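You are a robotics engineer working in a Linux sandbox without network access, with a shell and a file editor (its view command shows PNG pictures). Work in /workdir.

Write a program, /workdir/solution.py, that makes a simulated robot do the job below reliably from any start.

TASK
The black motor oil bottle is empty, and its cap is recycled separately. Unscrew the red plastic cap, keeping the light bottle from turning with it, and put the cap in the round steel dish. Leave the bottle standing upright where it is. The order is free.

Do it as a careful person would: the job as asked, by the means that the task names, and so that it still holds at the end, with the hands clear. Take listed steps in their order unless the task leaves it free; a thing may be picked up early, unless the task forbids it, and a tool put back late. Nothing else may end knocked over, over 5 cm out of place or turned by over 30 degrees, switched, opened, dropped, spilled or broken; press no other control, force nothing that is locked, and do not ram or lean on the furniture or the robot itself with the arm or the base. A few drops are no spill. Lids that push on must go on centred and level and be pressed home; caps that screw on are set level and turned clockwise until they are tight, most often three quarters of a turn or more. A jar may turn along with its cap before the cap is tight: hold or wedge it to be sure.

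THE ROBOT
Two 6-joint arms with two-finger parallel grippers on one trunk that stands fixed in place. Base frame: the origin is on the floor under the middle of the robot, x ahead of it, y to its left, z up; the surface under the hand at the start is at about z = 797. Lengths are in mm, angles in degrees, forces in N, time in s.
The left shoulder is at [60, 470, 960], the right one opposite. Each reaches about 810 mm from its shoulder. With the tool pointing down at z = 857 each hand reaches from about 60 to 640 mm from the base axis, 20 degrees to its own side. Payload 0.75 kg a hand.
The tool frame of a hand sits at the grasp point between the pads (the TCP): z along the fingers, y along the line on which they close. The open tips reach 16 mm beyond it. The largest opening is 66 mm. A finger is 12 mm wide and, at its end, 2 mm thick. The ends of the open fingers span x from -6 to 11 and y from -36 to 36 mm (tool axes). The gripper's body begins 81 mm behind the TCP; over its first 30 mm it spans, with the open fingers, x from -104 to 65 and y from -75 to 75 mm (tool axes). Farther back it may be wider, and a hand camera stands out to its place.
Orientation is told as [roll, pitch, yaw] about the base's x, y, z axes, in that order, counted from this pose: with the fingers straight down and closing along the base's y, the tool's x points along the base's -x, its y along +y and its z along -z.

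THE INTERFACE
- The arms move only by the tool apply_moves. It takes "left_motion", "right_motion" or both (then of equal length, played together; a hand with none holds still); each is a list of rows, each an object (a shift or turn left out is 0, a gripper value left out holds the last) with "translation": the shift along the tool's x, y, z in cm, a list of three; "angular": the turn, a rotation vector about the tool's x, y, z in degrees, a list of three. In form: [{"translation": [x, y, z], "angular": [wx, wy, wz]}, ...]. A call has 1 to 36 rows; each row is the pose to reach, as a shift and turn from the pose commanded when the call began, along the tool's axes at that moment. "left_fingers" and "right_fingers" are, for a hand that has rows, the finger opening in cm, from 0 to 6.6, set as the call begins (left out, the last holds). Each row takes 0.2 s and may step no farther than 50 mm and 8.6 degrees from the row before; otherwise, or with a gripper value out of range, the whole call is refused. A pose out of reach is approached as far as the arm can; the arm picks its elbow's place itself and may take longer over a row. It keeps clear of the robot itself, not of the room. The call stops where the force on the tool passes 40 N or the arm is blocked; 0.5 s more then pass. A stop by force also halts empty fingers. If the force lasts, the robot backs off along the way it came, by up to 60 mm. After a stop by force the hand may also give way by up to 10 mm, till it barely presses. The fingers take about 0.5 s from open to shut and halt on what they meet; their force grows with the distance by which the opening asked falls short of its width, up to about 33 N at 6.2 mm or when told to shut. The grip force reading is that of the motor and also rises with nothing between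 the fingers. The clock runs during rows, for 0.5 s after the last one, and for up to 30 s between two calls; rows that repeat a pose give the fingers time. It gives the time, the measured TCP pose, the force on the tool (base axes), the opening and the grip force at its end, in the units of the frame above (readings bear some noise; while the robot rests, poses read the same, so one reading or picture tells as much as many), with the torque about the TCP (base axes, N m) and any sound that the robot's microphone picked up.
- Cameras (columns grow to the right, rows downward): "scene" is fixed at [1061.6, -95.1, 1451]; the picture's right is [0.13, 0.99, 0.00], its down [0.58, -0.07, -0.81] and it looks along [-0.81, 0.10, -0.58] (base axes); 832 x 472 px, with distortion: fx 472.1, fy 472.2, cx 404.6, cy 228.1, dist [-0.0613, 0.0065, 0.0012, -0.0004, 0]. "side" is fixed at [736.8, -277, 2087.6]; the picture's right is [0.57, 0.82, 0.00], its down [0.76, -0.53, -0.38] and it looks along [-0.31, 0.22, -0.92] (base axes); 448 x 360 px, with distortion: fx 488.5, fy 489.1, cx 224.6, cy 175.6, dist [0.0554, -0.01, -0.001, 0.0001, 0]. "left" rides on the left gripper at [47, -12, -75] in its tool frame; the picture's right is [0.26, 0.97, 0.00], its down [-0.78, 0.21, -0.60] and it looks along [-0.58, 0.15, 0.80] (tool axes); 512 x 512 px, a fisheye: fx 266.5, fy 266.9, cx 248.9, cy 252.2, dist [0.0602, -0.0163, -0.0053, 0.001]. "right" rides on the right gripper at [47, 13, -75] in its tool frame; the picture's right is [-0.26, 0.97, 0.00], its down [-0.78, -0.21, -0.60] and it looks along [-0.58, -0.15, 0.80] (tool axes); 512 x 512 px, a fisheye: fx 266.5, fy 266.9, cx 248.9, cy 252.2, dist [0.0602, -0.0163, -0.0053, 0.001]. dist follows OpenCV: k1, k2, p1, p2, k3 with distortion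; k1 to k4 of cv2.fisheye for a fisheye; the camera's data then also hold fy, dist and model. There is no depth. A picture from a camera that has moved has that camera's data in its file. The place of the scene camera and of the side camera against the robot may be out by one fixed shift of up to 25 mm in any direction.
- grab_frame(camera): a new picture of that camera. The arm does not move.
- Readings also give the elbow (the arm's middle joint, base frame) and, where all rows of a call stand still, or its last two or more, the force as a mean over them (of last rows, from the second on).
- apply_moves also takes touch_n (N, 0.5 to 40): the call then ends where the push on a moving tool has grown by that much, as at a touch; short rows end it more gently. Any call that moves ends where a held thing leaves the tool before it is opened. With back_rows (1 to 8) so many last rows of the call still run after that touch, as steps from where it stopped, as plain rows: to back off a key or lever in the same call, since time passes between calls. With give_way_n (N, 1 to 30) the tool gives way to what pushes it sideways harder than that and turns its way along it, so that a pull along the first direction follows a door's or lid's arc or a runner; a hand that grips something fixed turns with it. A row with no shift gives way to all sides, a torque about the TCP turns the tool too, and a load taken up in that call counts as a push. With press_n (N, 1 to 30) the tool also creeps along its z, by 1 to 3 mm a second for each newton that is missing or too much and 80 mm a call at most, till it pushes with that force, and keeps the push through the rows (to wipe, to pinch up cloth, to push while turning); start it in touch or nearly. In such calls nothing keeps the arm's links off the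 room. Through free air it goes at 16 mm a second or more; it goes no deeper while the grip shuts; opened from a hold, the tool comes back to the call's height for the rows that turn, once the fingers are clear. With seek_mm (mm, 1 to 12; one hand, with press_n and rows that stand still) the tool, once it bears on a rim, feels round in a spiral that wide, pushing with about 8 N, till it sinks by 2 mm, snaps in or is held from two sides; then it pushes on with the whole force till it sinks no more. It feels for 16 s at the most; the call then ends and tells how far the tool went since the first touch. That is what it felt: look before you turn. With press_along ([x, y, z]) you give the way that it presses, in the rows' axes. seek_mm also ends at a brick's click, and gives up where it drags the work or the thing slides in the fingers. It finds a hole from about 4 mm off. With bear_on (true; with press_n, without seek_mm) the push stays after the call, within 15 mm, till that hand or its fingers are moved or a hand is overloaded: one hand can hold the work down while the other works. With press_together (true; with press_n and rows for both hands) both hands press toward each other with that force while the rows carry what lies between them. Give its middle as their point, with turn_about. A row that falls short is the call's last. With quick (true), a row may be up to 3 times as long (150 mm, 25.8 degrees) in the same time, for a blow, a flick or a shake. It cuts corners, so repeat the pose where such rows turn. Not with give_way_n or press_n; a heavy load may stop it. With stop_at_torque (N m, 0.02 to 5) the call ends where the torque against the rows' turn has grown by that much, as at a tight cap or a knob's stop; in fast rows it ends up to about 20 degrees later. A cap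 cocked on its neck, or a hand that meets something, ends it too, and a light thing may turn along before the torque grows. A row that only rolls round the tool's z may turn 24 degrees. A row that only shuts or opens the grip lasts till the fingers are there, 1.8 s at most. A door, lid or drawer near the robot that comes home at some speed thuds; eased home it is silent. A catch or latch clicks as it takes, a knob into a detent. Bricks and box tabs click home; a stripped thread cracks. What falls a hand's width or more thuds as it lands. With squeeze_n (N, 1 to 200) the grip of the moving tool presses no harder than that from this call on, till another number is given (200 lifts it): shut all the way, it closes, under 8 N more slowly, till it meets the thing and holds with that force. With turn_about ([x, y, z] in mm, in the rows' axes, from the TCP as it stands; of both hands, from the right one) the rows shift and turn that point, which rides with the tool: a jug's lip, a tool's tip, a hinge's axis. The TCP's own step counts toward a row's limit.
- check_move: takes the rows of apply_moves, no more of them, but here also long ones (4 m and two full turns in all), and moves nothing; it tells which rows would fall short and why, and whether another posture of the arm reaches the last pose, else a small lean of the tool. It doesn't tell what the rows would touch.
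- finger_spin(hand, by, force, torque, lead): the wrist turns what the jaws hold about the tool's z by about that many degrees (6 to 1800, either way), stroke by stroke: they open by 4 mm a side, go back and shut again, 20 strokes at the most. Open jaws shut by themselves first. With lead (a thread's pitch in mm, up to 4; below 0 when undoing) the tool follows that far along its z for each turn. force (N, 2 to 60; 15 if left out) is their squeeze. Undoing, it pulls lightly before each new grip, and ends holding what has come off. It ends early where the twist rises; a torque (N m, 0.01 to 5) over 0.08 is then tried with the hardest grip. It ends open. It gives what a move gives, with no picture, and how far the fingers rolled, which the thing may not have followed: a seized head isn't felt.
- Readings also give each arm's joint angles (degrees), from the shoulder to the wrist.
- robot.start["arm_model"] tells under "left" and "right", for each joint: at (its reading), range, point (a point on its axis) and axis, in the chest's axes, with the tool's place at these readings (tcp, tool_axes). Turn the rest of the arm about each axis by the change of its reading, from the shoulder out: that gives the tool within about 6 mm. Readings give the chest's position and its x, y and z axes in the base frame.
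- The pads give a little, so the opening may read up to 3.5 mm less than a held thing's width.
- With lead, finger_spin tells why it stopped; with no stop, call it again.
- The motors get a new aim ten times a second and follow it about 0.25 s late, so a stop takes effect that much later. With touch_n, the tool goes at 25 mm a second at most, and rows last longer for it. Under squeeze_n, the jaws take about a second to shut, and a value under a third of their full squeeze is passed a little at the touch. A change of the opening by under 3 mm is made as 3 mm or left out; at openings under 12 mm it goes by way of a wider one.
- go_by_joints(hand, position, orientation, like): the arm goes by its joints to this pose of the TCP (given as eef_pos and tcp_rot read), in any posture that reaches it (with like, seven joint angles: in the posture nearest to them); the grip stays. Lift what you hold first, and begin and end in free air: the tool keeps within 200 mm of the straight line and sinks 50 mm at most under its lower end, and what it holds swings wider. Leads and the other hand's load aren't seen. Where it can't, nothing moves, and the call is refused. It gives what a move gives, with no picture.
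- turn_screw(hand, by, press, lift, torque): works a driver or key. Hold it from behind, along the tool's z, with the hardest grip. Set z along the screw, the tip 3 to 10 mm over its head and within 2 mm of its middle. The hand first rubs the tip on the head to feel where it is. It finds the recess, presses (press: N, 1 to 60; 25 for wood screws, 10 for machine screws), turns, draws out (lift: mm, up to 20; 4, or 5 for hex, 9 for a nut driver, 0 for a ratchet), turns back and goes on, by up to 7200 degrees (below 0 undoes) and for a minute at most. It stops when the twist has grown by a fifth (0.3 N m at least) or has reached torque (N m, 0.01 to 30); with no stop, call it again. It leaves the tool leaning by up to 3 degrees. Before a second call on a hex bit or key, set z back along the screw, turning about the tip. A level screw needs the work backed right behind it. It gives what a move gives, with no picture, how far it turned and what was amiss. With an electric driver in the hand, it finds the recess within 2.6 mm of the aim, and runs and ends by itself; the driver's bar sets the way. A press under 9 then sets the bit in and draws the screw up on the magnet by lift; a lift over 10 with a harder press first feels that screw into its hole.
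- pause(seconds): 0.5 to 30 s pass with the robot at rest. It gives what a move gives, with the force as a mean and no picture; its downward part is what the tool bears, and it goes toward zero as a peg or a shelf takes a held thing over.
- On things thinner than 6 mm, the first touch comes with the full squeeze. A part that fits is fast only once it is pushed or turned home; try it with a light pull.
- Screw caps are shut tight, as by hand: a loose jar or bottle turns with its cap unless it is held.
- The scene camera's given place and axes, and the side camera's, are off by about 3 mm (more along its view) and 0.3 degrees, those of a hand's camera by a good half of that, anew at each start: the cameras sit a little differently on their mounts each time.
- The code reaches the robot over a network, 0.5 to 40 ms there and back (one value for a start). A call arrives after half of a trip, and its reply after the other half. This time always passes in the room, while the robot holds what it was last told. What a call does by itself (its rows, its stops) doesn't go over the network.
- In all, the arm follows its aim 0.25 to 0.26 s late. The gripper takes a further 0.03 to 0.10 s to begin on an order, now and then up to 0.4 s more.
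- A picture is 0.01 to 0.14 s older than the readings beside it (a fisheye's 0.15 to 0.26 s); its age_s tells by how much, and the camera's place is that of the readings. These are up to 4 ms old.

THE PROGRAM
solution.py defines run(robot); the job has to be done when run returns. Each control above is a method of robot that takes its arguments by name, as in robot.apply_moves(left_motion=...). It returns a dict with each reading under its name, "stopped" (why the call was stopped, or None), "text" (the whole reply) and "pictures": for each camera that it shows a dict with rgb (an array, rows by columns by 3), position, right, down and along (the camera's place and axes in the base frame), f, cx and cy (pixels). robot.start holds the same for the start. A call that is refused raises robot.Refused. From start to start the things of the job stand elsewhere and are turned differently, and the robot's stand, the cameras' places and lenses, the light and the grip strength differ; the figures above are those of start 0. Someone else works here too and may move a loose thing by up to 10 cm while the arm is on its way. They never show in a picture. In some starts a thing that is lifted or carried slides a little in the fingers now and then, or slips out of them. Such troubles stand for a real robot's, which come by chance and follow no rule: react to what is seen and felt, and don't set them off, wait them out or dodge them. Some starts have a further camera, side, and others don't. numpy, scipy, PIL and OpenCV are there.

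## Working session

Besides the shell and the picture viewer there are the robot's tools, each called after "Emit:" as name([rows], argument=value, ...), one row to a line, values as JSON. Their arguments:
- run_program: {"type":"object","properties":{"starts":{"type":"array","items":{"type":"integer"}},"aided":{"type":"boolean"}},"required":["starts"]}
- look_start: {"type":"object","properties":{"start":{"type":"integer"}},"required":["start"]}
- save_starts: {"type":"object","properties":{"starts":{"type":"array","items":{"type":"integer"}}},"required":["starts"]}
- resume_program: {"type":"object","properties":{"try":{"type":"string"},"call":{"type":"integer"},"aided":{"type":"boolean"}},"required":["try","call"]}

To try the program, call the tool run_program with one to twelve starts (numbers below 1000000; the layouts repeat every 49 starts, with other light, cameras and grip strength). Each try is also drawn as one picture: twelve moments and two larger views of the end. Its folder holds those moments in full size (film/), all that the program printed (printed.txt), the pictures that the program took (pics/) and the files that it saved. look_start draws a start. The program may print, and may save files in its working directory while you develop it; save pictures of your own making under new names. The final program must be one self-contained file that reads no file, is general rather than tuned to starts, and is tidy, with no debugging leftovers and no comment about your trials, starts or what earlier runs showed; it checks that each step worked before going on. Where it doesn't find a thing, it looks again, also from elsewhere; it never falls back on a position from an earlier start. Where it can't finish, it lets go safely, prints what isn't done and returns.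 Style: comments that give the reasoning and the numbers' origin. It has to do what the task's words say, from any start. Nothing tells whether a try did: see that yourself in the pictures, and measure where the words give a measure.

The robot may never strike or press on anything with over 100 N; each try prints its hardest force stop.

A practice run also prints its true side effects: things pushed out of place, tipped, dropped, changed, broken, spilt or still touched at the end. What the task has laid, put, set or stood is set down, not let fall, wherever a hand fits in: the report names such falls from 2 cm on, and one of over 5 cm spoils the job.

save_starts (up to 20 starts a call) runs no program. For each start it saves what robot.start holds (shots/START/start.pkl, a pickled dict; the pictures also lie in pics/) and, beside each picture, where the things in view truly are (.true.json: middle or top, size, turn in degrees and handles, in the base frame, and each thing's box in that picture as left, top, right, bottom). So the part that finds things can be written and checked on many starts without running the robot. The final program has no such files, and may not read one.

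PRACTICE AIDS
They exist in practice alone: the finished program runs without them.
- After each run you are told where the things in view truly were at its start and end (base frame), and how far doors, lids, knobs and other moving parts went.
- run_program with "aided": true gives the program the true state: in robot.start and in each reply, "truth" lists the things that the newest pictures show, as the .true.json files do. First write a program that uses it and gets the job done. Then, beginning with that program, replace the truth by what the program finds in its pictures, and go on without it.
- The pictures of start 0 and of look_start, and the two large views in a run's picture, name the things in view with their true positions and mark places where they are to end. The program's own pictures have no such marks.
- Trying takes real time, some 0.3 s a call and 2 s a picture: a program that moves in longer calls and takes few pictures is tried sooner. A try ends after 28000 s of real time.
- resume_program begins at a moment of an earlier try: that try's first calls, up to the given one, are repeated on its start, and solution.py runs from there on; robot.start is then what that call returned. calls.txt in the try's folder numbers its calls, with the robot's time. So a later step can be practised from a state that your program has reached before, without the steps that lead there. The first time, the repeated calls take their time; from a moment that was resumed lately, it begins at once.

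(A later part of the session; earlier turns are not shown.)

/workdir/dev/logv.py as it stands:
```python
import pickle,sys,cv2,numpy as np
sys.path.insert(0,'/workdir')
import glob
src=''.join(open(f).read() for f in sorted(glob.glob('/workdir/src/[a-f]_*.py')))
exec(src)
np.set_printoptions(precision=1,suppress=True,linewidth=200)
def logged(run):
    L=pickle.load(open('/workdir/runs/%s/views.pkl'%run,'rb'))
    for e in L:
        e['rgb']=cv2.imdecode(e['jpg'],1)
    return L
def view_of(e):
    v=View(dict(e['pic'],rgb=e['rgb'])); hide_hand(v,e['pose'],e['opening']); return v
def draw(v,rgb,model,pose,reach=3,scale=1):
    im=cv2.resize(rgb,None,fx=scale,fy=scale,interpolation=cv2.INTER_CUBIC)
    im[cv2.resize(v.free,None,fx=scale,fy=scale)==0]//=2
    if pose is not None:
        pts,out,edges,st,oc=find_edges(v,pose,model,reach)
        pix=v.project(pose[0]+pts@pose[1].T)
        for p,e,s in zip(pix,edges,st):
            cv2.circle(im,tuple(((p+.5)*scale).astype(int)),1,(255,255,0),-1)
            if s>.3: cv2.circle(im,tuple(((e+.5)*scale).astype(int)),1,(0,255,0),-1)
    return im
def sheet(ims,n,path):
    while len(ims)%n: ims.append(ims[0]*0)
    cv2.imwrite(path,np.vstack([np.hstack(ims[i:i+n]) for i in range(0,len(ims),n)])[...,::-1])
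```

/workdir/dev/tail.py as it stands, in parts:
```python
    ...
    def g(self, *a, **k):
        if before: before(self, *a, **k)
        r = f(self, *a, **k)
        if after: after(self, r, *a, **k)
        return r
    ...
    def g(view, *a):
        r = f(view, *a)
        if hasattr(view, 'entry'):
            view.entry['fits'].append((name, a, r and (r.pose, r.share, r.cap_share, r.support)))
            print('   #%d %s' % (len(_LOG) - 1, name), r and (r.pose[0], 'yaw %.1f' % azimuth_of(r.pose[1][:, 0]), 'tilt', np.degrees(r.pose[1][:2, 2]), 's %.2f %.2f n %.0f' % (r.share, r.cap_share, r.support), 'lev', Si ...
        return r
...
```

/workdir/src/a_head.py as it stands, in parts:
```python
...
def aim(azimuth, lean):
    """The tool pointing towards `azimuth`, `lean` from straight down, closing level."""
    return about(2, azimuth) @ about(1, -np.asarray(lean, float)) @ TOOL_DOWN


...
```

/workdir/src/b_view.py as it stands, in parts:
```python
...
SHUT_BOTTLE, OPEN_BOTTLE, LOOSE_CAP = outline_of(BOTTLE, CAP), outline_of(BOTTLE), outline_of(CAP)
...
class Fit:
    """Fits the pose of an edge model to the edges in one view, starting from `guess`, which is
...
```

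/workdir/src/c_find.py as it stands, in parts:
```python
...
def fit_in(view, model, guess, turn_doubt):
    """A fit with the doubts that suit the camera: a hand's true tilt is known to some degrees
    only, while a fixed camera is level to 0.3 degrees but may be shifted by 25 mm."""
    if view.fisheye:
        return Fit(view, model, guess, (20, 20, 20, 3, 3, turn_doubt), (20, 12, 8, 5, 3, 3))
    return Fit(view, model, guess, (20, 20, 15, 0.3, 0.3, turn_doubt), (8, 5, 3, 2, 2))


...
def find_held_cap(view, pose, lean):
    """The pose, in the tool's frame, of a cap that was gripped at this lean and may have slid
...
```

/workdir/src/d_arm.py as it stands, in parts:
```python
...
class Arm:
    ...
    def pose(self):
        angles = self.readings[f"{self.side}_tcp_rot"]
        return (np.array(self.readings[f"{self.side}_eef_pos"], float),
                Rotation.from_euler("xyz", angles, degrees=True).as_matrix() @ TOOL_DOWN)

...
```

```bash
cd /workdir; cut -c1-210 runs/011_start6/printed.txt | sed -n 1,135p
```

```text
  t1 l travel at [ 286.5  407.8 1137.2] e [-0.3 -1.4  1.3] [-0.2 -0.1 -0. ] F 13 q4 100 w 66.0 
  t2 r travel at [ 287.5 -410.4 1137.1] e [ 0.7 -1.2  1.2] [-0.2 -0.1 -0.2] F 13 q4 100 w 66.0 
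      truth parked mot [270.0, 195.0, 908.0] y-82.0 t0 | lid [270.0, 195.0, 1012.0] y-83.0 t0 | ste [554.0, -156.0, 818.0] y-9.0 t0 |
GLANCE t2 on the bottle (array([ 275. ,  194.2, 1012. ]), '97') [ 547.1 -159.5  811. ] None
PLAN ('108', 'right', array([ 97.4,  75. , 104. ]), array([0., 0., 0.]), array([-134.6,  -59.6]), 40.0)
  t6 r travel at [ 290.1   78.9 1073.3] e [ 0.2 -1.   0.3] [-0.1 -0.1 -0.2] F 18 q4 70 w 66.0 
   #0 find_bottle (array([ 274.7,  198.4, 1018.4]), 'yaw 90.9', 'tilt', array([ 4.6, -0. ]), 's 0.84 0.98 n 123', 'lev', array([ 279.2,  198.4, 1017.3]))
PLAN ('97', 'right', array([ 90.9,  75. , 104. ]), array([0., 0., 0.]), array([-133.6,  -58.6]), 40.0)
  t7 l travel at [ 286.1  409.  1136.3] e [-0.7 -0.2  0.4] [-0.2 -0.  -0. ] F 9 q4 100 w 66.0 
  t11 r travel at [280.2 100.3 926.3] e [-0.5 -0.5 -0.3] [-0.3 -0.3 -0. ] F 15 q4 98 w 66.0 
   #1 find_bottle (array([ 291.1,  191.2, 1011.7]), 'yaw 93.6', 'tilt', array([6.3, 0.2]), 's 0.73 0.80 n 88', 'lev', array([ 281.7,  190.9, 1012.6]))
  t14 r follow at [285.4 123.8 918.3] e [-0.5 -0.6 -0.6] [-0.1 -0.2  0.1] F 16 q4 90 w 66.0 
   #2 find_bottle (array([ 290.3,  192.7, 1012.1]), 'yaw 93.7', 'tilt', array([6.1, 0.7]), 's 0.76 0.82 n 85', 'lev', array([ 280.3,  191.5, 1012.9]))
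  t17 r follow at [283.  163.8 909.4] e [0.9 0.2 0.5] [0.1 0.3 0.1] F 19 q4 79 w 66.0 
  t19 r fing0  at [282.8 164.2 909.4] e [0.7 0.6 0.5] [-0.   0.   0.1] F 14 q4 79 w 54.0 
      truth  mot [272.0, 196.0, 909.0] y-81.0 t0 | lid [273.0, 196.0, 1013.0] y-81.0 t0 | ste [554.0, -156.0, 818.0] y-9.0 t0 |
  t20 l travel at [ 254.9  239.9 1071.1] e [0.5 0.9 0.4] [0.3 0.3 0.2] F 12 q4 128 w 66.0 
   #3 find_bottle (array([ 267.2,  197.1, 1014.6]), 'yaw 103.9', 'tilt', array([1.6, 3.7]), 's 0.73 0.94 n 81', 'lev', array([ 268.9,  200.9, 1012.4]))
  t23 l follow at [ 255.7  218.9 1038.2] e [-2.4  0.5 -0.7] [-0.  -0.1 -0.5] F 7 q4 133 w 66.0 
  t24 l follow at [ 258.2  219.4 1035.4] e [ 0.1  1.  -3.5] [0.2 0.3 0.2] F 11 q4 133 w 66.0 
   #4 find_bottle (array([ 270.8,  200.9, 1013.9]), 'yaw 104.0', 'tilt', array([2.7, 2.9]), 's 0.68 0.96 n 81', 'lev', array([ 271.8,  202. , 1013.6]))
  t27 l follow at [ 271.6  202.4 1019.5] e [ 0.5 -0.7  2.4] [-0.5 -0.5  0.3] F 8 q4 133 w 66.0 
  t28 l follow at [ 271.7  201.9 1017.4] e [ 0.6 -1.2  0.3] [-0.  -0.2 -0.3] F 10 q4 132 w 66.0 
   #5 find_bottle (array([ 271.6,  202.9, 1014.5]), 'yaw 103.4', 'tilt', array([4.3, 1.9]), 's 0.70 0.92 n 70', 'lev', array([ 271.8,  203. , 1014.5]))
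  t33 l follow at [ 273.7  205.6 1018.1] e [1.  1.6 0.1] [-0.1  0.   0.6] F 12 q4 107 w 66.0 
   #6 find_bottle (array([ 276.9,  197.3, 1020.8]), 'yaw 100.8', 'tilt', array([1.7, 2.1]), 's 0.67 0.94 n 71', 'lev', array([ 276.8,  197.2, 1020.6]))
  t35 l follow at [ 277.9  198.5 1023.2] e [ 0.2  0.4 -1. ] [ 0.3  0.  -0. ] F 6 q4 105 w 66.0 
  t37 l fing0  at [ 278.2  198.3 1023.7] e [ 0.5  0.2 -0.5] [ 0.3 -0.1 -0. ] F 2 q4 105 w 38.0 
      truth  mot [273.0, 197.0, 909.0] y-81.0 t0 | lid [273.0, 197.0, 1013.0] y-81.0 t0 | ste [554.0, -156.0, 818.0] y-9.0 t0 |
  t40 l follow at [ 271.1  204.5 1018.5] e [-0.   0.4  0.5] [-0.2 -0.3 -0.5] F 11 q4 131 w 38.0 
  t42 l follow at [ 268.9  205.  1023.8] e [-2.2  0.9 -7.2] [ 1.   0.7 -0.4] F 18 q4 130 w 37.8 
  t43 l follow at [ 270.6  204.6 1018.1] e [-0.5  0.5  0.1] [-0.  -0.4 -0.4] F 6 q4 131 w 37.8 
PULL False
  t45 l fing66 at [ 269.9  204.2 1017.4] e [-1.2  0.1 -0.6] [-0.1  0.1  0.1] F 6 q4 132 w 66.0 
      truth  mot [271.0, 198.0, 909.0] y-81.0 t0 | lid [271.0, 198.0, 1013.0] y-7.0 t0 | ste [554.0, -156.0, 818.0] y-9.0 t0 |
   #7 find_bottle (array([ 270.6,  203.1, 1015. ]), 'yaw 104.8', 'tilt', array([3.5, 2.2]), 's 0.73 0.96 n 78', 'lev', array([ 270.7,  203.2, 1015. ]))
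  t50 l follow at [ 277.8  197.3 1024.5] e [ 0.1 -0.8  0.3] [ 0.2 -0.2  0.3] F 13 q4 105 w 66.0 
   #8 find_bottle (array([ 275. ,  197.8, 1021.6]), 'yaw 99.9', 'tilt', array([1.7, 2.2]), 's 0.71 0.95 n 75', 'lev', array([ 275.1,  197.9, 1021.5]))
  t52 l follow at [ 274.3  199.1 1025.6] e [-1.6  0.2  0.6] [ 0.1 -0.1 -0.1] F 15 q4 106 w 66.0 
  t54 l fing0  at [ 273.6  198.9 1026.3] e [-2.3  0.   1.3] [-0.1 -0.  -0.2] F 12 q4 106 w 37.6 
      truth  mot [270.0, 198.0, 909.0] y-81.0 t0 | lid [270.0, 199.0, 1014.0] y-7.0 t0 | ste [554.0, -156.0, 818.0] y-9.0 t0 |
  t58 l follow at [ 269.9  204.4 1021.2] e [-0.2  0.1  2.7] [-0.7 -0.2  0. ] F 13 q4 132 w 37.6 
  t59 l follow at [ 267.4  204.9 1025.8] e [-2.7  0.6 -5.7] [ 0.4  0.9 -0.2] F 18 q4 130 w 37.6 
  t61 l follow at [ 269.7  204.3 1021.2] e [-0.4  0.   2.7] [-0.5 -0.2 -0.2] F 11 q4 132 w 37.6 
PULL False
  t62 l fing66 at [ 269.8  204.  1017.8] e [-0.3 -0.3 -0.7] [-0.1  0.3 -0.3] F 3 q4 132 w 65.6 
      truth  mot [270.0, 199.0, 909.0] y-81.0 t0 | lid [270.0, 199.0, 1014.0] y69.0 t0 | ste [554.0, -156.0, 818.0] y-9.0 t0 |
   #9 find_bottle (array([ 269.1,  204.5, 1016.2]), 'yaw 106.0', 'tilt', array([3.6, 2.4]), 's 0.68 0.92 n 75', 'lev', array([ 269.2,  204.5, 1016.2]))
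  t68 l follow at [ 275.8  199.2 1024.1] e [-0.1  0.3 -0.9] [-0.  -0.   0.3] F 12 q4 106 w 65.6 
   #10 find_bottle (array([ 274. ,  198.7, 1022.6]), 'yaw 99.3', 'tilt', array([1.5, 2.7]), 's 0.68 0.95 n 73', 'lev', array([ 274. ,  198.8, 1022.5]))
  t70 l follow at [ 274.8  199.5 1026.5] e [-0.1 -0.2  0.5] [-0.1 -0.1 -0.1] F 15 q4 106 w 65.6 
  t72 l fing0  at [ 274.2  199.5 1027. ] e [-0.7 -0.2  1. ] [-0.2 -0.1 -0.2] F 10 q4 106 w 37.6 
      truth  mot [270.0, 199.0, 909.0] y-81.0 t0 | lid [270.0, 199.0, 1014.0] y69.0 t0 | ste [554.0, -156.0, 818.0] y-9.0 t0 |
  t75 l follow at [ 268.6  206.2 1022.1] e [0.1 0.6 2.4] [-0.6 -0.3 -0.5] F 15 q4 132 w 37.6 
  t77 l follow at [ 265.9  206.8 1027.7] e [-2.6  1.2 -5. ] [ 0.5  0.7 -0.6] F 18 q4 130 w 37.6 
  t78 l follow at [ 268.   206.4 1022.3] e [-0.5  0.8  2.6] [-0.4 -0.2 -0.4] F 11 q4 132 w 37.6 
PULL False
  t80 l fing66 at [ 267.3  207.1 1019.4] e [-1.2  1.5 -0.3] [-0.4  0.1 -0.1] F 7 q4 132 w 65.6 
      truth  mot [270.0, 199.0, 909.0] y-81.0 t1 | lid [270.0, 200.0, 1016.0] y144.0 t1 | ste [554.0, -156.0, 818.0] y-9.0 t0 |
   #11 find_bottle (array([ 269.1,  206.1, 1017.6]), 'yaw 108.7', 'tilt', array([3.1, 2.8]), 's 0.68 0.93 n 75', 'lev', array([ 269.2,  206.1, 1017.7]))
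  t85 l follow at [ 275.5  201.3 1025.9] e [ 0.6  1.6 -0.1] [-0.2 -0.1  0.2] F 13 q4 106 w 65.6 
   #12 find_bottle (array([ 274.5,  200. , 1023.7]), 'yaw 98.6', 'tilt', array([1.4, 3.1]), 's 0.71 0.95 n 77', 'lev', array([ 274.5,  200.1, 1023.6]))
  t87 l follow at [ 275.1  201.3 1026.6] e [-0.3  0.3 -0.5] [ 0.2  0.  -0.1] F 11 q4 106 w 65.6 
  t89 l fing0  at [ 275.4  200.8 1027.6] e [-0.  -0.2  0.5] [ 0.1 -0.  -0.2] F 3 q4 106 w 37.8 
      truth  mot [270.0, 199.0, 909.0] y-81.0 t1 | lid [271.0, 200.0, 1016.0] y144.0 t1 | ste [554.0, -156.0, 818.0] y-9.0 t0 |
  t93 l follow at [ 268.2  206.7 1022.9] e [-0.3 -0.5  1.7] [-0.7 -0.  -0.3] F 12 q4 132 w 37.8 
  t94 l follow at [ 268.   207.3 1035.5] e [-0.5  0.1  1.3] [-0.3  0.3 -0.3] F 11 q4 130 w 37.8 
  t96 l follow at [ 267.2  207.9 1046.6] e [-1.3  0.7  1.4] [-0.4  0.2 -0.3] F 9 q4 129 w 37.8 
PULL True
  t97 l follow at [ 269.8  203.4 1057.8] e [-1.3  0.3  0.7] [-0.1  0.2 -0.2] F 12 q4 126 w 37.8 
Starting afresh: there is no clear way to set the cap down.
GLANCE t97 on the bottle (array([ 254.8,  215.2, 1012. ]), '105') [ 547.1 -159.4  811. ] None
  t100 l fing0  at [ 270.   203.  1058.6] e [-1.1 -0.1  1.5] [-0.2  0.1 -0.2] F 9 q4 126 w 37.8 
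      truth  mot [270.0, 199.0, 909.0] y-81.0 t1 | lid [271.0, 198.0, 1053.0] y-140.0 t1 | ste [554.0, -156.0, 818.0] y-9.0 t0 |
  t102 l travel at [ 287.3  408.4 1135.5] e [ 0.5 -0.8 -0.4] [ 0.   0.1 -0.2] F 13 q4 100 w 37.6 
  t103 r follow at [280.1 163.9 909. ] e [-2.   0.3  2.1] [ 0.2 -0.1  0.1] F 11 q4 79 w 54.0 
  t105 r fing66 at [281.4 162.3 908.5] e [-0.7 -1.3  1.6] [0.1 0.  0.1] F 10 q4 80 w 66.0 
      truth  mot [270.0, 195.0, 909.0] y-82.0 t0 | lid [289.0, 413.0, 1130.0] y-96.0 t39 | ste [554.0, -156.0, 818.0] y-9.0 t0 |
  t108 r follow at [285.9  94.2 926.8] e [-0.6  0.   1.2] [ 0.2 -0.1  0. ] F 18 q4 96 w 66.0 
RELEASED False
      truth  mot [270.0, 195.0, 909.0] y-82.0 t0 | lid [289.0, 413.0, 1130.0] y-96.0 t39 | ste [554.0, -156.0, 818.0] y-9.0 t0 |
  t112 r travel at [ 287.1 -408.8 1135.8] e [ 0.3  0.4 -0.1] [ 0.2 -0.   0.3] F 7 q4 100 w 66.0 
      truth parked mot [270.0, 195.0, 909.0] y-82.0 t0 | lid [290.0, 413.0, 1130.0] y-96.0 t39 | ste [554.0, -156.0, 818.0] y-9.0 t0 |
GLANCE t112 None (array([ 254.8,  215.2, 1012. ]), '105') [ 547.1 -159.5  811. ] None
  t116 l travel at [270.3 -43.  926.8] e [-0.3  1.3  0.1] [0.4 0.3 0.3] F 14 q4 88 w 37.6 
SETDOWN [300. -75. 808.] held [ 2.3 -0.7  6.3]
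  t120 l follow at [293.8 -67.2 839.2] e [-0.1  0.4 -1. ] [ 0.1  0.  -0.2] F 15 q4 85 w 37.6 
  t122 l follow at [297.9 -73.  818.3] e [-1.5  0.3  0.1] [ 0.2  0.1 -0.2] F 17 q4 83 w 37.6 
  t123 l follow at [298.8 -74.1 816.2] e [-0.6 -0.8  2. ] [-0.1 -0.1 -0.2] F 11 q4 83 w 37.6 
  t124 l follow at [299.9 -75.9 815.7] e [ 0.5 -2.6  5.5] [-0.9 -0.5 -0.1] F 10 q4 83 w 37.6 
  t126 l fing54 at [301.9 -74.3 815.5] e [ 2.5 -1.   5.3] [-0.6 -0.6  0. ] F 16 q4 83 w 53.0 
      truth  mot [270.0, 195.0, 909.0] y-82.0 t0 | lid [297.0, -91.0, 808.0] y-127.0 t0 | ste [554.0, -156.0, 818.0] y-9.0 t0 |
  t130 l follow at [269.9 -42.9 934.1] e [-0.8  0.5  0.9] [-0.5 -0.   0.1] F 17 q4 89 w 53.6 
  t133 l travel at [ 287.2  408.6 1136.2] e [ 0.4 -0.6  0.3] [ 0.  -0.2 -0.3] F 12 q4 100 w 53.6 
  t134 l fing66 at [ 286.4  409.2 1135.6] e [-0.4 -0.  -0.3] [-0.1 -0.1 -0.1] F 12 q4 100 w 65.6 
      truth  mot [270.0, 195.0, 909.0] y-82.0 t0 | lid [297.0, -91.0, 808.0] y-127.0 t0 | ste [554.0, -156.0, 818.0] y-9.0 t0 |
  t134 r travel at [ 286.8 -410.2 1139.1] e [ 0.  -1.   3.2] [ 0.2 -0.7  0.1] F 3 q4 100 w 66.0 
      truth parked mot [270.0, 195.0, 909.0] y-82.0 t0 | lid [297.0, -91.0, 808.0] y-127.0 t0 | ste [554.0, -156.0, 818.0] y-9.0 t0 |
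GLANCE t134 on the table (array([ 254.8,  215.2, 1012. ]), '105') [ 547.1 -159.5  811. ] [288.2 -93.1 806.5]
  t139 r travel at [ 295.3 -136.1  926.6] e [ 0.6 -0.8  0.1] [-0.  -0.5 -0.1] F 12 q4 121 w 66.0 
   #15 find_loose_cap (array([297.1, -87.6, 809. ]), 'yaw -11.3', 'tilt', array([ 2.3, -0.2]), 's 0.90 0.90 n 38', 'lev', array([301.8, -88. , 809. ]))
  t143 r follow at [ 300.4 -110.1  871.3] e [-0.2  0.1 -1.2] [-0.   0.1 -0. ] F 12 q4 119 w 66.0 
   #16 find_loose_cap (array([298.5, -89.4, 809.2]), 'yaw -10.8', 'tilt', array([3.4, 0.9]), 's 0.95 0.95 n 41', 'lev', array([302.2, -88.5, 809.5]))
  t146 r follow at [ 299.3 -100.4  841.8] e [-0.9  0.3  1.1] [ 0.  -0.   0.1] F 11 q4 119 w 66.0 
   #17 find_loose_cap (array([300.1, -89.8, 808.5]), 'yaw -10.5', 'tilt', array([3.7, 1. ]), 's 0.91 0.91 n 38', 'lev', array([302.2, -89.3, 808.8]))
  t149 r follow at [299.  -93.8 819.9] e [0. 0. 0.] [0. 0. 0.] F 2 q4 118 w 66.0 stopped in row 5 (right hand): the force on the tool passed its limit at 40 N (the readings are from after the stop); the command
Starting afresh: the right arm did not arrive (stopped in row 5 (right hand): the force on the tool passed its limit at 40 N (the readings are from after the stop); the commanded pose is now the measured one).
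GLANCE t149 on the table (array([ 254.8,  215.2, 1012. ]), '105') [ 547.2 -159.5  811. ] [304.3 -95.2 805.8]
  t149 l travel at [ 284.9  409.5 1135.2] e [-1.9  0.3 -0.7] [-0.2  0.1 -0.1] F 4 q4 100 w 65.6 
  t153 r follow at [ 293.9 -135.8  923.4] e [-0.8 -0.5 -3.1] [-0.4  0.2 -0.2] F 9 q4 121 w 66.0 
  t157 r travel at [ 287.2 -408.2 1134.9] e [ 0.4  1.  -1. ] [ 0.2 -0.   0.3] F 13 q4 100 w 66.0 
      truth parked mot [270.0, 195.0, 909.0] y-82.0 t0 | lid [297.0, -91.0, 808.0] y-127.0 t0 | ste [554.0, -156.0, 818.0] y-9.0 t0 |
GLANCE t157 on the table (array([ 254.8,  215.2, 1012. ]), '105') [ 547.1 -159.5  811. ] [288.2 -93.1 806.4]
  t162 r travel at [ 295.2 -136.   926.9] e [ 0.5 -0.8  0.4] [ 0.1 -0.4 -0. ] F 12 q4 121 w 66.0 
   #18 find_loose_cap (array([297.2, -87.7, 808.9]), 'yaw 11.3', 'tilt', array([ 2.3, -0.1]), 's 0.91 0.91 n 38', 'lev', array([301.9, -87.9, 809. ]))
  t166 r follow at [ 300.  -110.9  871.7] e [-0.7 -0.6 -0.7] [-0.3  0.  -0. ] F 12 q4 120 w 66.0 
   #19 find_loose_cap (array([298.9, -89.5, 809. ]), 'yaw -0.1', 'tilt', array([3. , 0.8]), 's 0.95 0.95 n 40', 'lev', array([302.2, -88.7, 809.3]))
  t168 r follow at [ 300.6 -100.7  840.3] e [-0.   0.1 -0.2] [0.1 0.1 0.1] F 11 q4 119 w 66.0 
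   #20 find_loose_cap (array([300.2, -89.8, 808.6]), 'yaw 0.4', 'tilt', array([2.7, 0.5]), 's 0.91 0.91 n 38', 'lev', array([301.7, -89.6, 808.7]))
  t171 r follow at [300.8 -93.5 819.7] e [ 0.4 -2.4  7.6] [ 0.4 -0.2  0.4] F 40 q4 118 w 66.0 
  t172 r fing0  at [301.  -90.9 819.6] e [0.6 0.2 7.5] [ 0.7 -0.4  0.8] F 5 q4 118 w 55.2 
      truth  mot [270.0, 195.0, 909.0] y-82.0 t0 | lid [294.0, -92.0, 808.0] y-125.0 t0 | ste [554.0, -156.0, 818.0] y-9.0 t0 |
Starting afresh: the fingers missed the cap.
GLANCE t172 on the table (array([ 254.8,  215.2, 1012. ]), '105') [ 547.2 -159.5  811. ] [300.5 -95.8 806.3]
  t172 l travel at [ 285.   409.7 1135.5] e [-1.8  0.5 -0.4] [-0.3  0.2 -0. ] F 3 q4 100 w 65.6 
  t176 r follow at [ 290.9 -141.5  935.3] e [-3.8 -6.3  8.8] [0.6 0.3 1.1] F 10 q4 121 w 55.2 
  t179 r travel at [ 286.9 -408.6 1135.5] e [ 0.1  0.6 -0.4] [ 0.  -0.1  0.4] F 8 q4 100 w 55.2 
  t181 r fing66 at [ 286.5 -409.8 1136.5] e [-0.3 -0.6  0.6] [-0.1 -0.   0.2] F 7 q4 100 w 66.0 
      truth  mot [270.0, 195.0, 909.0] y-82.0 t0 | lid [294.0, -92.0, 808.0] y-125.0 t0 | ste [554.0, -156.0, 818.0] y-9.0 t0 |
      truth parked mot [270.0, 195.0, 909.0] y-82.0 t0 | lid [294.0, -92.0, 808.0] y-125.0 t0 | ste [554.0, -156.0, 818.0] y-9.0 t0 |
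GLANCE t181 on the table (array([ 254.8,  215.2, 1012. ]), '105') [ 547.1 -159.4  811. ] [284.8 -93.9 806.8]
  t186 r travel at [ 292.1 -136.6  926.6] e [ 0.5 -0.6  0.1] [ 0.1 -0.5 -0.1] F 11 q4 122 w 66.0 
   #21 find_loose_cap (array([293.6, -88.6, 808.9]), 'yaw -1.2', 'tilt', array([ 2.3, -0.2]), 's 0.91 0.91 n 38', 'lev', array([298.2, -89. , 808.8]))
  t189 r follow at [ 297.2 -111.8  871.5] e [-0.  -0.6 -0.9] [-0.2 -0.   0.1] F 12 q4 120 w 66.0 
   #22 find_loose_cap (array([295.2, -90.3, 809.2]), 'yaw -0.5', 'tilt', array([3.6, 0.7]), 's 0.95 0.95 n 40', 'lev', array([299.1, -89.5, 809.4]))
```

```bash
cd /workdir; cut -c1-210 runs/011_start13/printed.txt | grep -v "follow at" | sed -n 1,100p
```

```text
  t1 l travel at [ 287.2  408.2 1136.7] e [ 0.4 -1.   0.8] [-0.1 -0.2 -0. ] F 14 q4 100 w 65.9 
  t5 r travel at [ 286.7 -407.8 1137.3] e [-0.1  1.4  1.4] [-0.1 -0.   0.1] F 14 q4 100 w 65.9 
      truth parked mot [281.0, 69.0, 908.0] y-155.0 t0 | lid [281.0, 69.0, 1012.0] y-155.0 t0 | ste [637.0, 20.0, 818.0] y-82.0 t0 |
GLANCE t5 on the bottle (array([ 277.4,   71.1, 1012. ]), '25') [634.   21.8 811. ] None
PLAN ('74', 'right', array([ 24.5,  75. , 104. ]), array([0., 0., 0.]), array([-143.9,  -68.9]), 40.0)
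  t10 r travel at [ 172.5   21.9 1071.6] e [-0.1 -1.4 -1.4] [-0.5  0.3 -0. ] F 18 q4 82 w 65.9 
   #0 find_bottle (array([ 298. ,   54.9, 1008.5]), 'yaw 24.3', 'tilt', array([0.7, 0.6]), 's 0.82 0.89 n 120', 'lev', array([ 298.8,   55.5, 1010.4]))
PLAN ('61', 'right', array([ 24.3,  75. , 104. ]), array([0., 0., 0.]), array([-142.6,  -67.6]), 40.0)
  t11 l travel at [ 286.4  409.2 1135.5] e [-0.4 -0.  -0.4] [ 0.1 -0.1  0.1] F 8 q4 100 w 65.9 
  t14 r travel at [209.1  14.1 925.8] e [-0.8 -1.3 -0.8] [-0.3  0.3 -0.2] F 15 q4 107 w 65.9 
   #1 find_bottle (array([ 297.9,   55.1, 1017.9]), 'yaw 21.8', 'tilt', array([ 0.5, -0.5]), 's 0.78 0.85 n 95', 'lev', array([ 297. ,   56. , 1018.4]))
   #2 find_bottle (array([ 297.5,   56.2, 1017. ]), 'yaw 21.0', 'tilt', array([ 0.9, -0.3]), 's 0.71 0.75 n 77', 'lev', array([ 296. ,   56.7, 1017.8]))
   #3 find_bottle (array([ 297.2,   56.4, 1016.7]), 'yaw 20.9', 'tilt', array([ 1.1, -0.1]), 's 0.69 0.74 n 73', 'lev', array([ 295.3,   56.6, 1017.9]))
  t23 r fing0  at [269.4  47.6 914.3] e [0.2 1.  0.4] [-0.1 -0.1 -0.1] F 14 q4 95 w 54.1 
      truth  mot [282.0, 69.0, 909.0] y-154.0 t0 | lid [282.0, 69.0, 1013.0] y-154.0 t0 | ste [637.0, 20.0, 818.0] y-82.0 t0 |
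  t26 l travel at [ 281.2  100.  1071.1] e [0.6 0.5 0.4] [0.1 0.1 0.3] F 8 q4 108 w 65.9 
   #4 find_bottle (array([ 280.8,   77.3, 1009.8]), 'yaw 26.9', 'tilt', array([4.2, 0.8]), 's 0.91 0.96 n 91', 'lev', array([ 285.3,   78.2, 1009.7]))
   #5 find_bottle (array([ 283.6,   77.8, 1011.7]), 'yaw 27.5', 'tilt', array([4.1, 0.8]), 's 0.89 0.97 n 107', 'lev', array([ 285.2,   78.1, 1012. ]))
   #6 find_bottle (array([ 285.4,   78.7, 1011.6]), 'yaw 27.2', 'tilt', array([4. , 0.9]), 's 0.92 0.98 n 95', 'lev', array([ 285.8,   78.8, 1011.7]))
   #7 find_bottle (array([ 284.8,   77.1, 1024.4]), 'yaw 27.9', 'tilt', array([3.3, 3. ]), 's 0.73 0.96 n 83', 'lev', array([ 284.3,   76.7, 1023.9]))
  t40 l fing0  at [ 286.1   76.4 1028.4] e [ 0.7 -1.1  1. ] [-0.4 -0.4  0. ] F 6 q4 80 w 38.4 
      truth  mot [282.0, 71.0, 909.0] y-154.0 t0 | lid [282.0, 71.0, 1013.0] y-154.0 t0 | ste [637.0, 20.0, 818.0] y-82.0 t0 |
PULL False
  t48 l fing66 at [ 283.3   79.8 1015.1] e [-2.  -0.2 -0.1] [-0.1  0.1 -0.3] F 7 q4 112 w 65.9 
      truth  mot [281.0, 71.0, 909.0] y-154.0 t0 | lid [282.0, 70.0, 1013.0] y-81.0 t0 | ste [637.0, 20.0, 818.0] y-82.0 t0 |
   #8 find_bottle (array([ 285. ,   79. , 1012.2]), 'yaw 27.6', 'tilt', array([4.3, 0.8]), 's 0.88 0.89 n 93', 'lev', array([ 285.2,   79. , 1012.3]))
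   #9 find_bottle (array([ 284. ,   77.2, 1024.9]), 'yaw 27.9', 'tilt', array([3.4, 2.9]), 's 0.75 0.98 n 77', 'lev', array([ 284.2,   77.4, 1024.8]))
  t57 l fing0  at [ 285.1   77.7 1027.4] e [-0.1 -0.4 -0.9] [ 0.1 -0.  -0. ] F 4 q4 80 w 38.2 
      truth  mot [281.0, 72.0, 909.0] y-154.0 t0 | lid [280.0, 72.0, 1013.0] y-80.0 t0 | ste [637.0, 20.0, 818.0] y-82.0 t0 |
PULL False
  t65 l fing66 at [ 282.3   80.  1014.5] e [-2.4 -0.2 -1.4] [ 0.1  0.1 -0.2] F 4 q4 111 w 65.9 
      truth  mot [281.0, 71.0, 910.0] y-154.0 t0 | lid [281.0, 70.0, 1015.0] y-7.0 t0 | ste [637.0, 20.0, 818.0] y-82.0 t0 |
   #10 find_bottle (array([ 284.4,   79. , 1014. ]), 'yaw 29.4', 'tilt', array([4.4, 0.9]), 's 0.83 0.94 n 92', 'lev', array([ 284.4,   79. , 1014.2]))
   #11 find_bottle (array([ 283.8,   76.9, 1025.7]), 'yaw 28.6', 'tilt', array([2.9, 2.7]), 's 0.73 0.98 n 71', 'lev', array([ 284. ,   77.1, 1025.6]))
  t74 l fing0  at [ 284.6   77.  1030.1] e [-0.4 -0.9  1. ] [ 0.1 -0.  -0.3] F 2 q4 79 w 38.2 
      truth  mot [281.0, 71.0, 909.0] y-154.0 t0 | lid [280.0, 72.0, 1014.0] y-6.0 t0 | ste [637.0, 20.0, 818.0] y-82.0 t0 |
PULL False
  t82 l fing66 at [ 283.8   79.4 1017.5] e [-0.2 -0.8 -0.2] [-0.  -0.1 -0. ] F 4 q4 111 w 65.9 
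      truth  mot [281.0, 71.0, 909.0] y-154.0 t0 | lid [281.0, 70.0, 1015.0] y68.0 t0 | ste [637.0, 20.0, 818.0] y-82.0 t0 |
   #12 find_bottle (array([ 284.3,   78.5, 1014. ]), 'yaw 30.7', 'tilt', array([4.8, 0.9]), 's 0.78 0.92 n 85', 'lev', array([ 284.6,   78.6, 1014. ]))
   #13 find_bottle (array([ 283.3,   77.2, 1026.4]), 'yaw 27.8', 'tilt', array([3.3, 2.7]), 's 0.73 0.96 n 67', 'lev', array([ 283.5,   77.4, 1026.3]))
  t90 l fing0  at [ 284.3   78.2 1028.3] e [-0.2  0.  -1.5] [ 0.2 -0.1 -0.1] F 14 q4 80 w 38.1 
      truth  mot [280.0, 72.0, 909.0] y-154.0 t1 | lid [279.0, 72.0, 1015.0] y68.0 t1 | ste [637.0, 20.0, 818.0] y-82.0 t0 |
PULL True
  t100 l travel at [590.7  54.3 939.7] e [-1.7 -0.  -0.7] [-0.   0.3 -0. ] F 22 q4 63 w 38.1 
   #14 find_dish (array([635.3,  30.1, 805.6]), 'yaw -0.1', 'tilt', array([4.5, 1.3]), 's 0.77 0.00 n 82', 'lev', array([645.6,  33.2, 808.9]))
  t102 l travel at [602.6  64.5 942.6] e [-0.6 -0.3  2.4] [0.2 0.1 0.2] F 26 q4 69 w 38.1 
   #15 find_dish None
GLANCE t103 None (array([ 295.3,   56.6, 1012. ]), '21') [633.2  18.9 811. ] None
Starting afresh: the hand does not see the dish.
GLANCE t103 None (array([ 295.3,   56.6, 1012. ]), '21') [633.2  18.9 811. ] None
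  t105 l fing0  at [602.9  65.2 943.1] e [-0.3  0.4  2.9] [0.1 0.  0.2] F 19 q4 69 w 38.1 
      truth  mot [281.0, 72.0, 909.0] y-154.0 t0 | lid [594.0, 49.0, 946.0] y172.0 t15 | ste [637.0, 20.0, 818.0] y-82.0 t0 |
  t108 l travel at [ 287.2  408.7 1135.8] e [ 0.4 -0.5 -0.1] [-0.1 -0.2 -0.3] F 14 q4 100 w 38.1 
  t111 r fing66 at [268.7  47.5 912.3] e [-0.5  0.9  0.4] [0.3 0.1 0.2] F 8 q4 96 w 65.9 
      truth  mot [281.0, 71.0, 908.0] y-154.0 t0 | lid [290.0, 410.0, 1137.0] y-158.0 t33 | ste [637.0, 20.0, 818.0] y-82.0 t0 |
RELEASED True
      truth  mot [281.0, 71.0, 908.0] y-154.0 t0 | lid [289.0, 410.0, 1137.0] y-158.0 t33 | ste [637.0, 20.0, 818.0] y-82.0 t0 |
  t120 r travel at [ 287.1 -409.5 1135.1] e [ 0.3 -0.3 -0.8] [-0.2  0.  -0.1] F 10 q4 100 w 65.9 
      truth parked mot [281.0, 71.0, 908.0] y-154.0 t0 | lid [289.0, 411.0, 1136.0] y-158.0 t33 | ste [637.0, 20.0, 818.0] y-82.0 t0 |
GLANCE t120 None (array([ 295.3,   56.6, 1012. ]), '21') [633.9  21.9 811. ] None
  t123 l travel at [591.   55.6 940. ] e [-1.2  1.2 -0.4] [ 0.4  0.3 -0.2] F 21 q4 63 w 37.9 
   #17 find_dish (array([635.2,  30. , 805.3]), 'yaw -0.1', 'tilt', array([4.4, 1.3]), 's 0.78 0.00 n 80', 'lev', array([645.4,  33.1, 808.5]))
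  t125 l travel at [602.4  63.8 941.8] e [-0.6 -1.   1.6] [ 0.2  0.1 -0.1] F 26 q4 69 w 37.9 
   #18 find_dish None
GLANCE t126 None (array([ 295.3,   56.6, 1012. ]), '21') [633.1  18.8 811. ] None
Starting afresh: the hand does not see the dish.
GLANCE t126 None (array([ 295.3,   56.6, 1012. ]), '21') [633.1  18.7 811. ] None
  t128 l fing0  at [602.5  64.6 942.8] e [-0.5 -0.2  2.6] [ 0.2  0.1 -0.1] F 22 q4 69 w 37.9 
      truth  mot [281.0, 71.0, 908.0] y-154.0 t0 | lid [594.0, 49.0, 946.0] y172.0 t15 | ste [637.0, 20.0, 818.0] y-82.0 t0 |
  t131 l travel at [ 287.4  408.  1135.9] e [ 0.6 -1.2 -0. ] [ 0.1 -0.1 -0.2] F 14 q4 100 w 37.9 
  t131 r travel at [ 286.5 -409.4 1138.3] e [-0.3 -0.2  2.4] [ 0.1 -0.3 -0.2] F 4 q4 100 w 65.9 
      truth parked mot [281.0, 71.0, 908.0] y-154.0 t0 | lid [291.0, 409.0, 1137.0] y-158.0 t33 | ste [637.0, 20.0, 818.0] y-82.0 t0 |
GLANCE t131 None (array([ 295.3,   56.6, 1012. ]), '21') [634.1  21.8 811. ] None
  t134 l travel at [591.8  55.5 939.8] e [-0.7  1.2 -0.6] [ 0.3  0.4 -0. ] F 23 q4 63 w 37.9 
   #19 find_dish (array([635.2,  29.9, 805.4]), 'yaw -0.1', 'tilt', array([4.5, 1.3]), 's 0.80 0.00 n 85', 'lev', array([645.6,  33. , 808.6]))
  t137 l travel at [603.   64.2 941.9] e [-0.2 -0.5  1.7] [0. 0. 0.] F 26 q4 69 w 37.9 
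   #20 find_dish None
GLANCE t138 None (array([ 295.3,   56.6, 1012. ]), '21') [633.2  18.9 811. ] None
Starting afresh: the hand does not see the dish.
GLANCE t138 None (array([ 295.3,   56.6, 1012. ]), '21') [633.1  18.9 811. ] None
  t140 l fing0  at [602.7  64.9 942.1] e [-0.5  0.2  1.9] [0. 0. 0.] F 21 q4 69 w 37.9 
      truth  mot [281.0, 71.0, 908.0] y-154.0 t0 | lid [594.0, 49.0, 946.0] y172.0 t15 | ste [637.0, 20.0, 818.0] y-82.0 t0 |
  t143 l travel at [ 287.6  409.5 1135.9] e [ 0.8  0.3 -0. ] [ 0.1 -0.2  0. ] F 13 q4 100 w 37.9 
  t143 r travel at [ 286.2 -409.3 1139.3] e [-0.6 -0.1  3.4] [ 0.2 -0.5 -0.2] F 3 q4 99 w 65.9 
      truth parked mot [281.0, 71.0, 908.0] y-154.0 t0 | lid [291.0, 411.0, 1137.0] y-158.0 t33 | ste [637.0, 20.0, 818.0] y-82.0 t0 |
GLANCE t143 None (array([ 295.3,   56.6, 1012. ]), '21') [634.1  21.8 811. ] None
  t146 l travel at [591.6  55.  939.8] e [-0.8  0.7 -0.6] [0.2 0.4 0.1] F 23 q4 63 w 37.9 
   #21 find_dish (array([639.6,  29.4, 803.7]), 'yaw -0.1', 'tilt', array([6.7, 2.4]), 's 0.57 0.00 n 64', 'lev', array([655.2,  35.1, 809.2]))
  t148 l travel at [611.3  65.7 936.9] e [-1.1 -0.7 -3.3] [ 0.2  0.3 -0.1] F 21 q4 66 w 37.9 
   #22 find_dish (array([645.1,  29.8, 803.7]), 'yaw -0.1', 'tilt', array([8., 2.]), 's 0.57 0.00 n 58', 'lev', array([663.4,  34.4, 808.5]))
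  t150 l travel at [619.1  65.2 939.6] e [-1.4 -0.2 -0.6] [-0.   0.4 -0.1] F 26 q4 64 w 37.9 
   #23 find_dish (array([641.2,  30.4, 805.2]), 'yaw -0.1', 'tilt', array([5.5, 2.6]), 's 0.69 0.00 n 67', 'lev', array([654.1,  36.5, 806.4]))
  t152 l travel at [612.3  68.4 941.4] e [1.  0.6 1.2] [-0.1 -0.2  0.3] F 27 q4 67 w 37.9 
   #24 find_dish (array([645.5,  29.8, 803.3]), 'yaw -0.2', 'tilt', array([7.9, 2.4]), 's 0.58 0.00 n 57', 'lev', array([664.2,  35.5, 807.7]))
Starting afresh: the dish does not stay in one place.
GLANCE t153 None (array([ 295.3,   56.6, 1012. ]), '21') [633.1  18.7 811. ] None
  t155 l fing0  at [611.6  68.6 941.9] e [0.3 0.8 1.7] [-0.  -0.2  0.3] F 22 q4 67 w 37.9 
      truth  mot [281.0, 71.0, 908.0] y-154.0 t0 | lid [603.0, 53.0, 945.0] y172.0 t15 | ste [637.0, 20.0, 818.0] y-82.0 t0 |
  t158 l travel at [ 287.6  408.3 1136.7] e [ 0.8 -0.9  0.8] [-0.1 -0.4 -0.3] F 13 q4 100 w 37.9 
```

View /workdir/runs/011_start6/film.png

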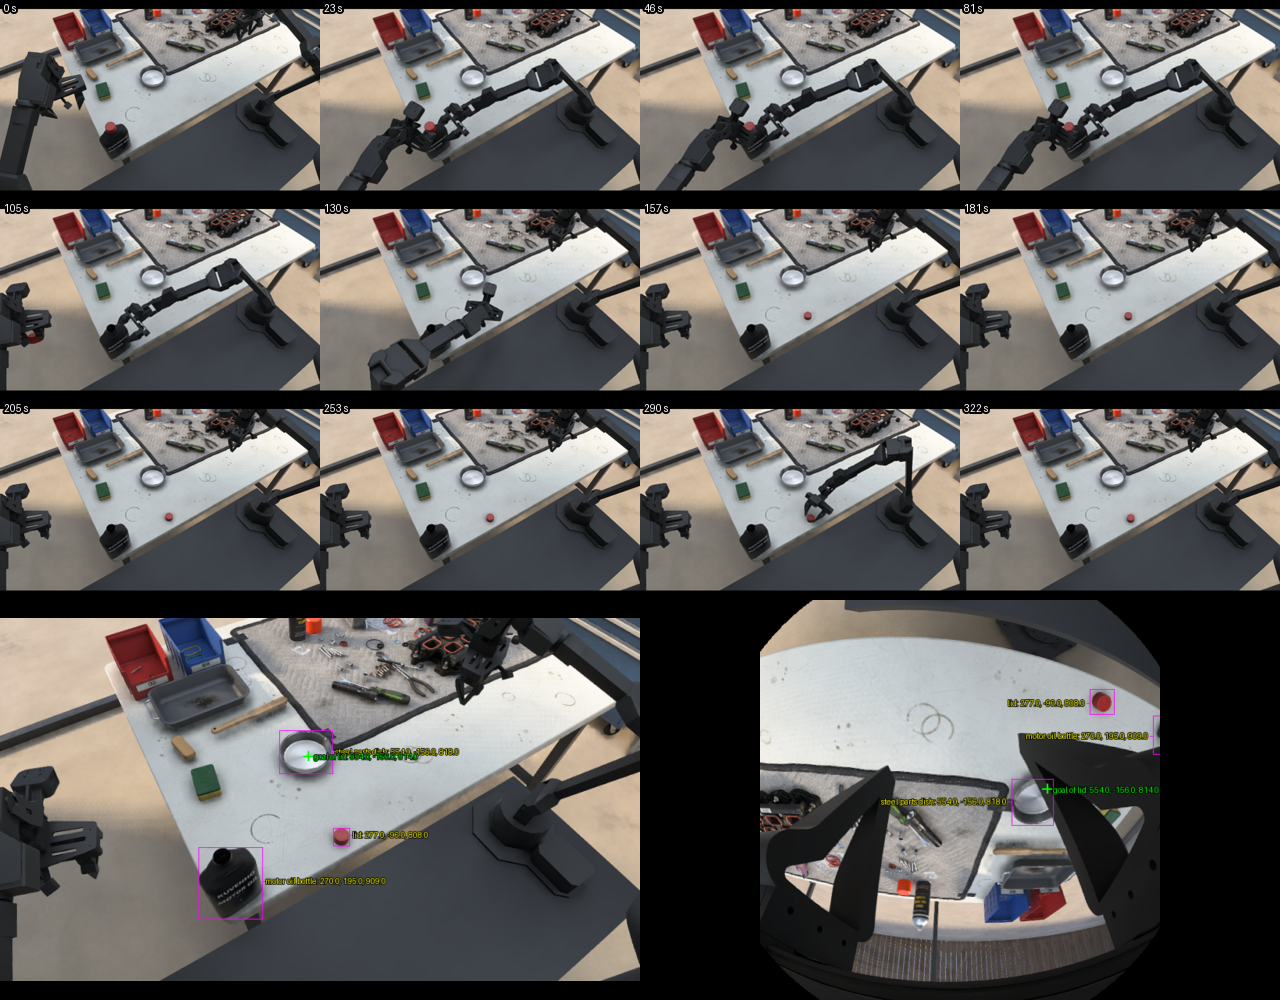

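```bash
cd /workdir; cat > /tmp/t1.py <<'E'
exec(open('/workdir/dev/logv.py').read())
L=logged('011_start13')
ims=[]
for i in (14,15,22,23):
    e=L[i]
    v=view_of(e); p,R=e['pose']
    find_held_cap(v,e['pose'],40)
    fits=[fit_in(v,dish_edges,(np.array([636+dx,30+dy,808.+dz]),np.eye(3)),0.1) for dx in(-12,0,12) for dy in (-12,0,12) for dz in(-10,0)]
    d=max(fits,key=lambda f:f.support)
    print(i,'lean %.1f'%np.degrees(np.arccos(-R[2,2])),d.pose[0],np.degrees(d.pose[1][:2,2]),'%.2f %.0f'%(d.share,d.support),sum(g.support>.95*d.support for g in fits))
    im=draw(v,e['rgb'],dish_edges,d.pose,scale=2)
    ims.append(im[:600,130:830])
sheet(ims,2,'/tmp/v/a.png')
E
python /tmp/t1.py
```

```text
14 lean 45.9 [635.3  30.1 805.5] [4.5 1.3] 0.77 82 17
15 lean 51.9 [637.4  32.7 805.5] [3.6 1.8] 0.79 79 14
22 lean 51.6 [637.6  31.9 805.8] [3.5 1.9] 0.81 82 12
23 lean 51.7 [636.9  31.2 806.7] [3.  1.8] 0.84 80 14
```

View /tmp/v/a.png

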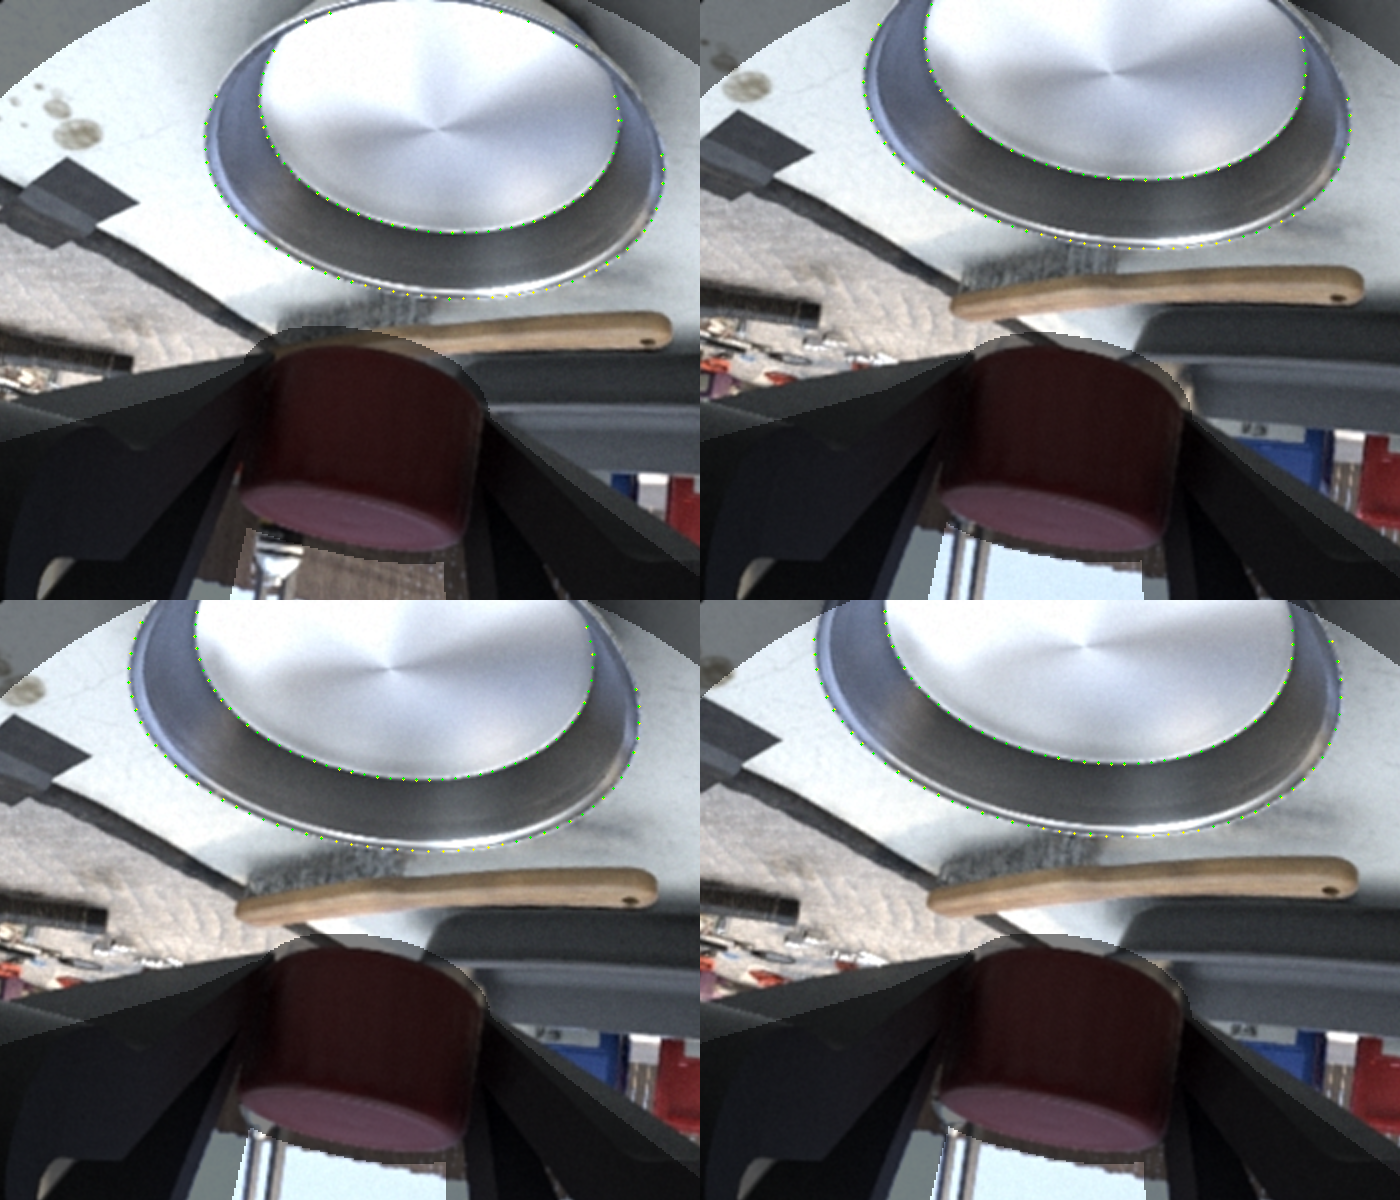

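```bash
cd /workdir; cat > /tmp/t1.py <<'E'
exec(open('/workdir/dev/logv.py').read())
ims=[]
for run,idx in (('011_start13',(13,14,15,17,25,26)),('011_start8',(21,)),('011_start6',(14,))):
  L=logged(run)
  for i in idx:
    e=L[i]
    v=view_of(e); pose=p,R=e['pose']
    guess = pose[0] + 5 * pose[1][:, 2], pose[1] @ aim(0, 40).T
    f=Fit(v, LOOSE_CAP, guess, (10, 10, 10, 15, 15, 15), (30, 20, 12, 8, 5, 3))
    print(run,i,(f.pose[0]-p)@R,(R.T@f.pose[1])[:,2]*100,'%.2f %.0f'%(f.share,f.support))
    im=draw(v,e['rgb'],LOOSE_CAP,f.pose,scale=2)
    ims.append(np.clip(im[270:640,310:680]*1.5,0,255).astype(np.uint8))
sheet(ims,4,'/tmp/v/a.png')
E
python /tmp/t1.py
```

```text
011_start13 13 [ 1.  -1.8  3.3] [-64.6   0.8 -76.3] 0.97 42
011_start13 14 [ 1.8 -2.7 -0.6] [-66.6  -2.7 -74.6] 0.84 19
011_start13 15 [-0.3 -0.3  2.9] [-63.4  -1.  -77.3] 0.98 25
011_start13 17 [ 1.9 -3.3  0. ] [-65.   -4.6 -75.9] 0.85 20
011_start13 25 [ 1.9 -4.  -0.6] [-64.9  -5.9 -75.8] 0.84 18
011_start13 26 [ 4.8 -6.2 -4.9] [-70.   -4.5 -71.2] 0.71 18
011_start8 21 [ 3.1  0.6 -0.7] [-57.7 -19.1 -79.4] 0.68 16
011_start6 14 [ 2.3 -0.7  6.3] [-71.1  -0.1 -70.3] 0.99 27
```

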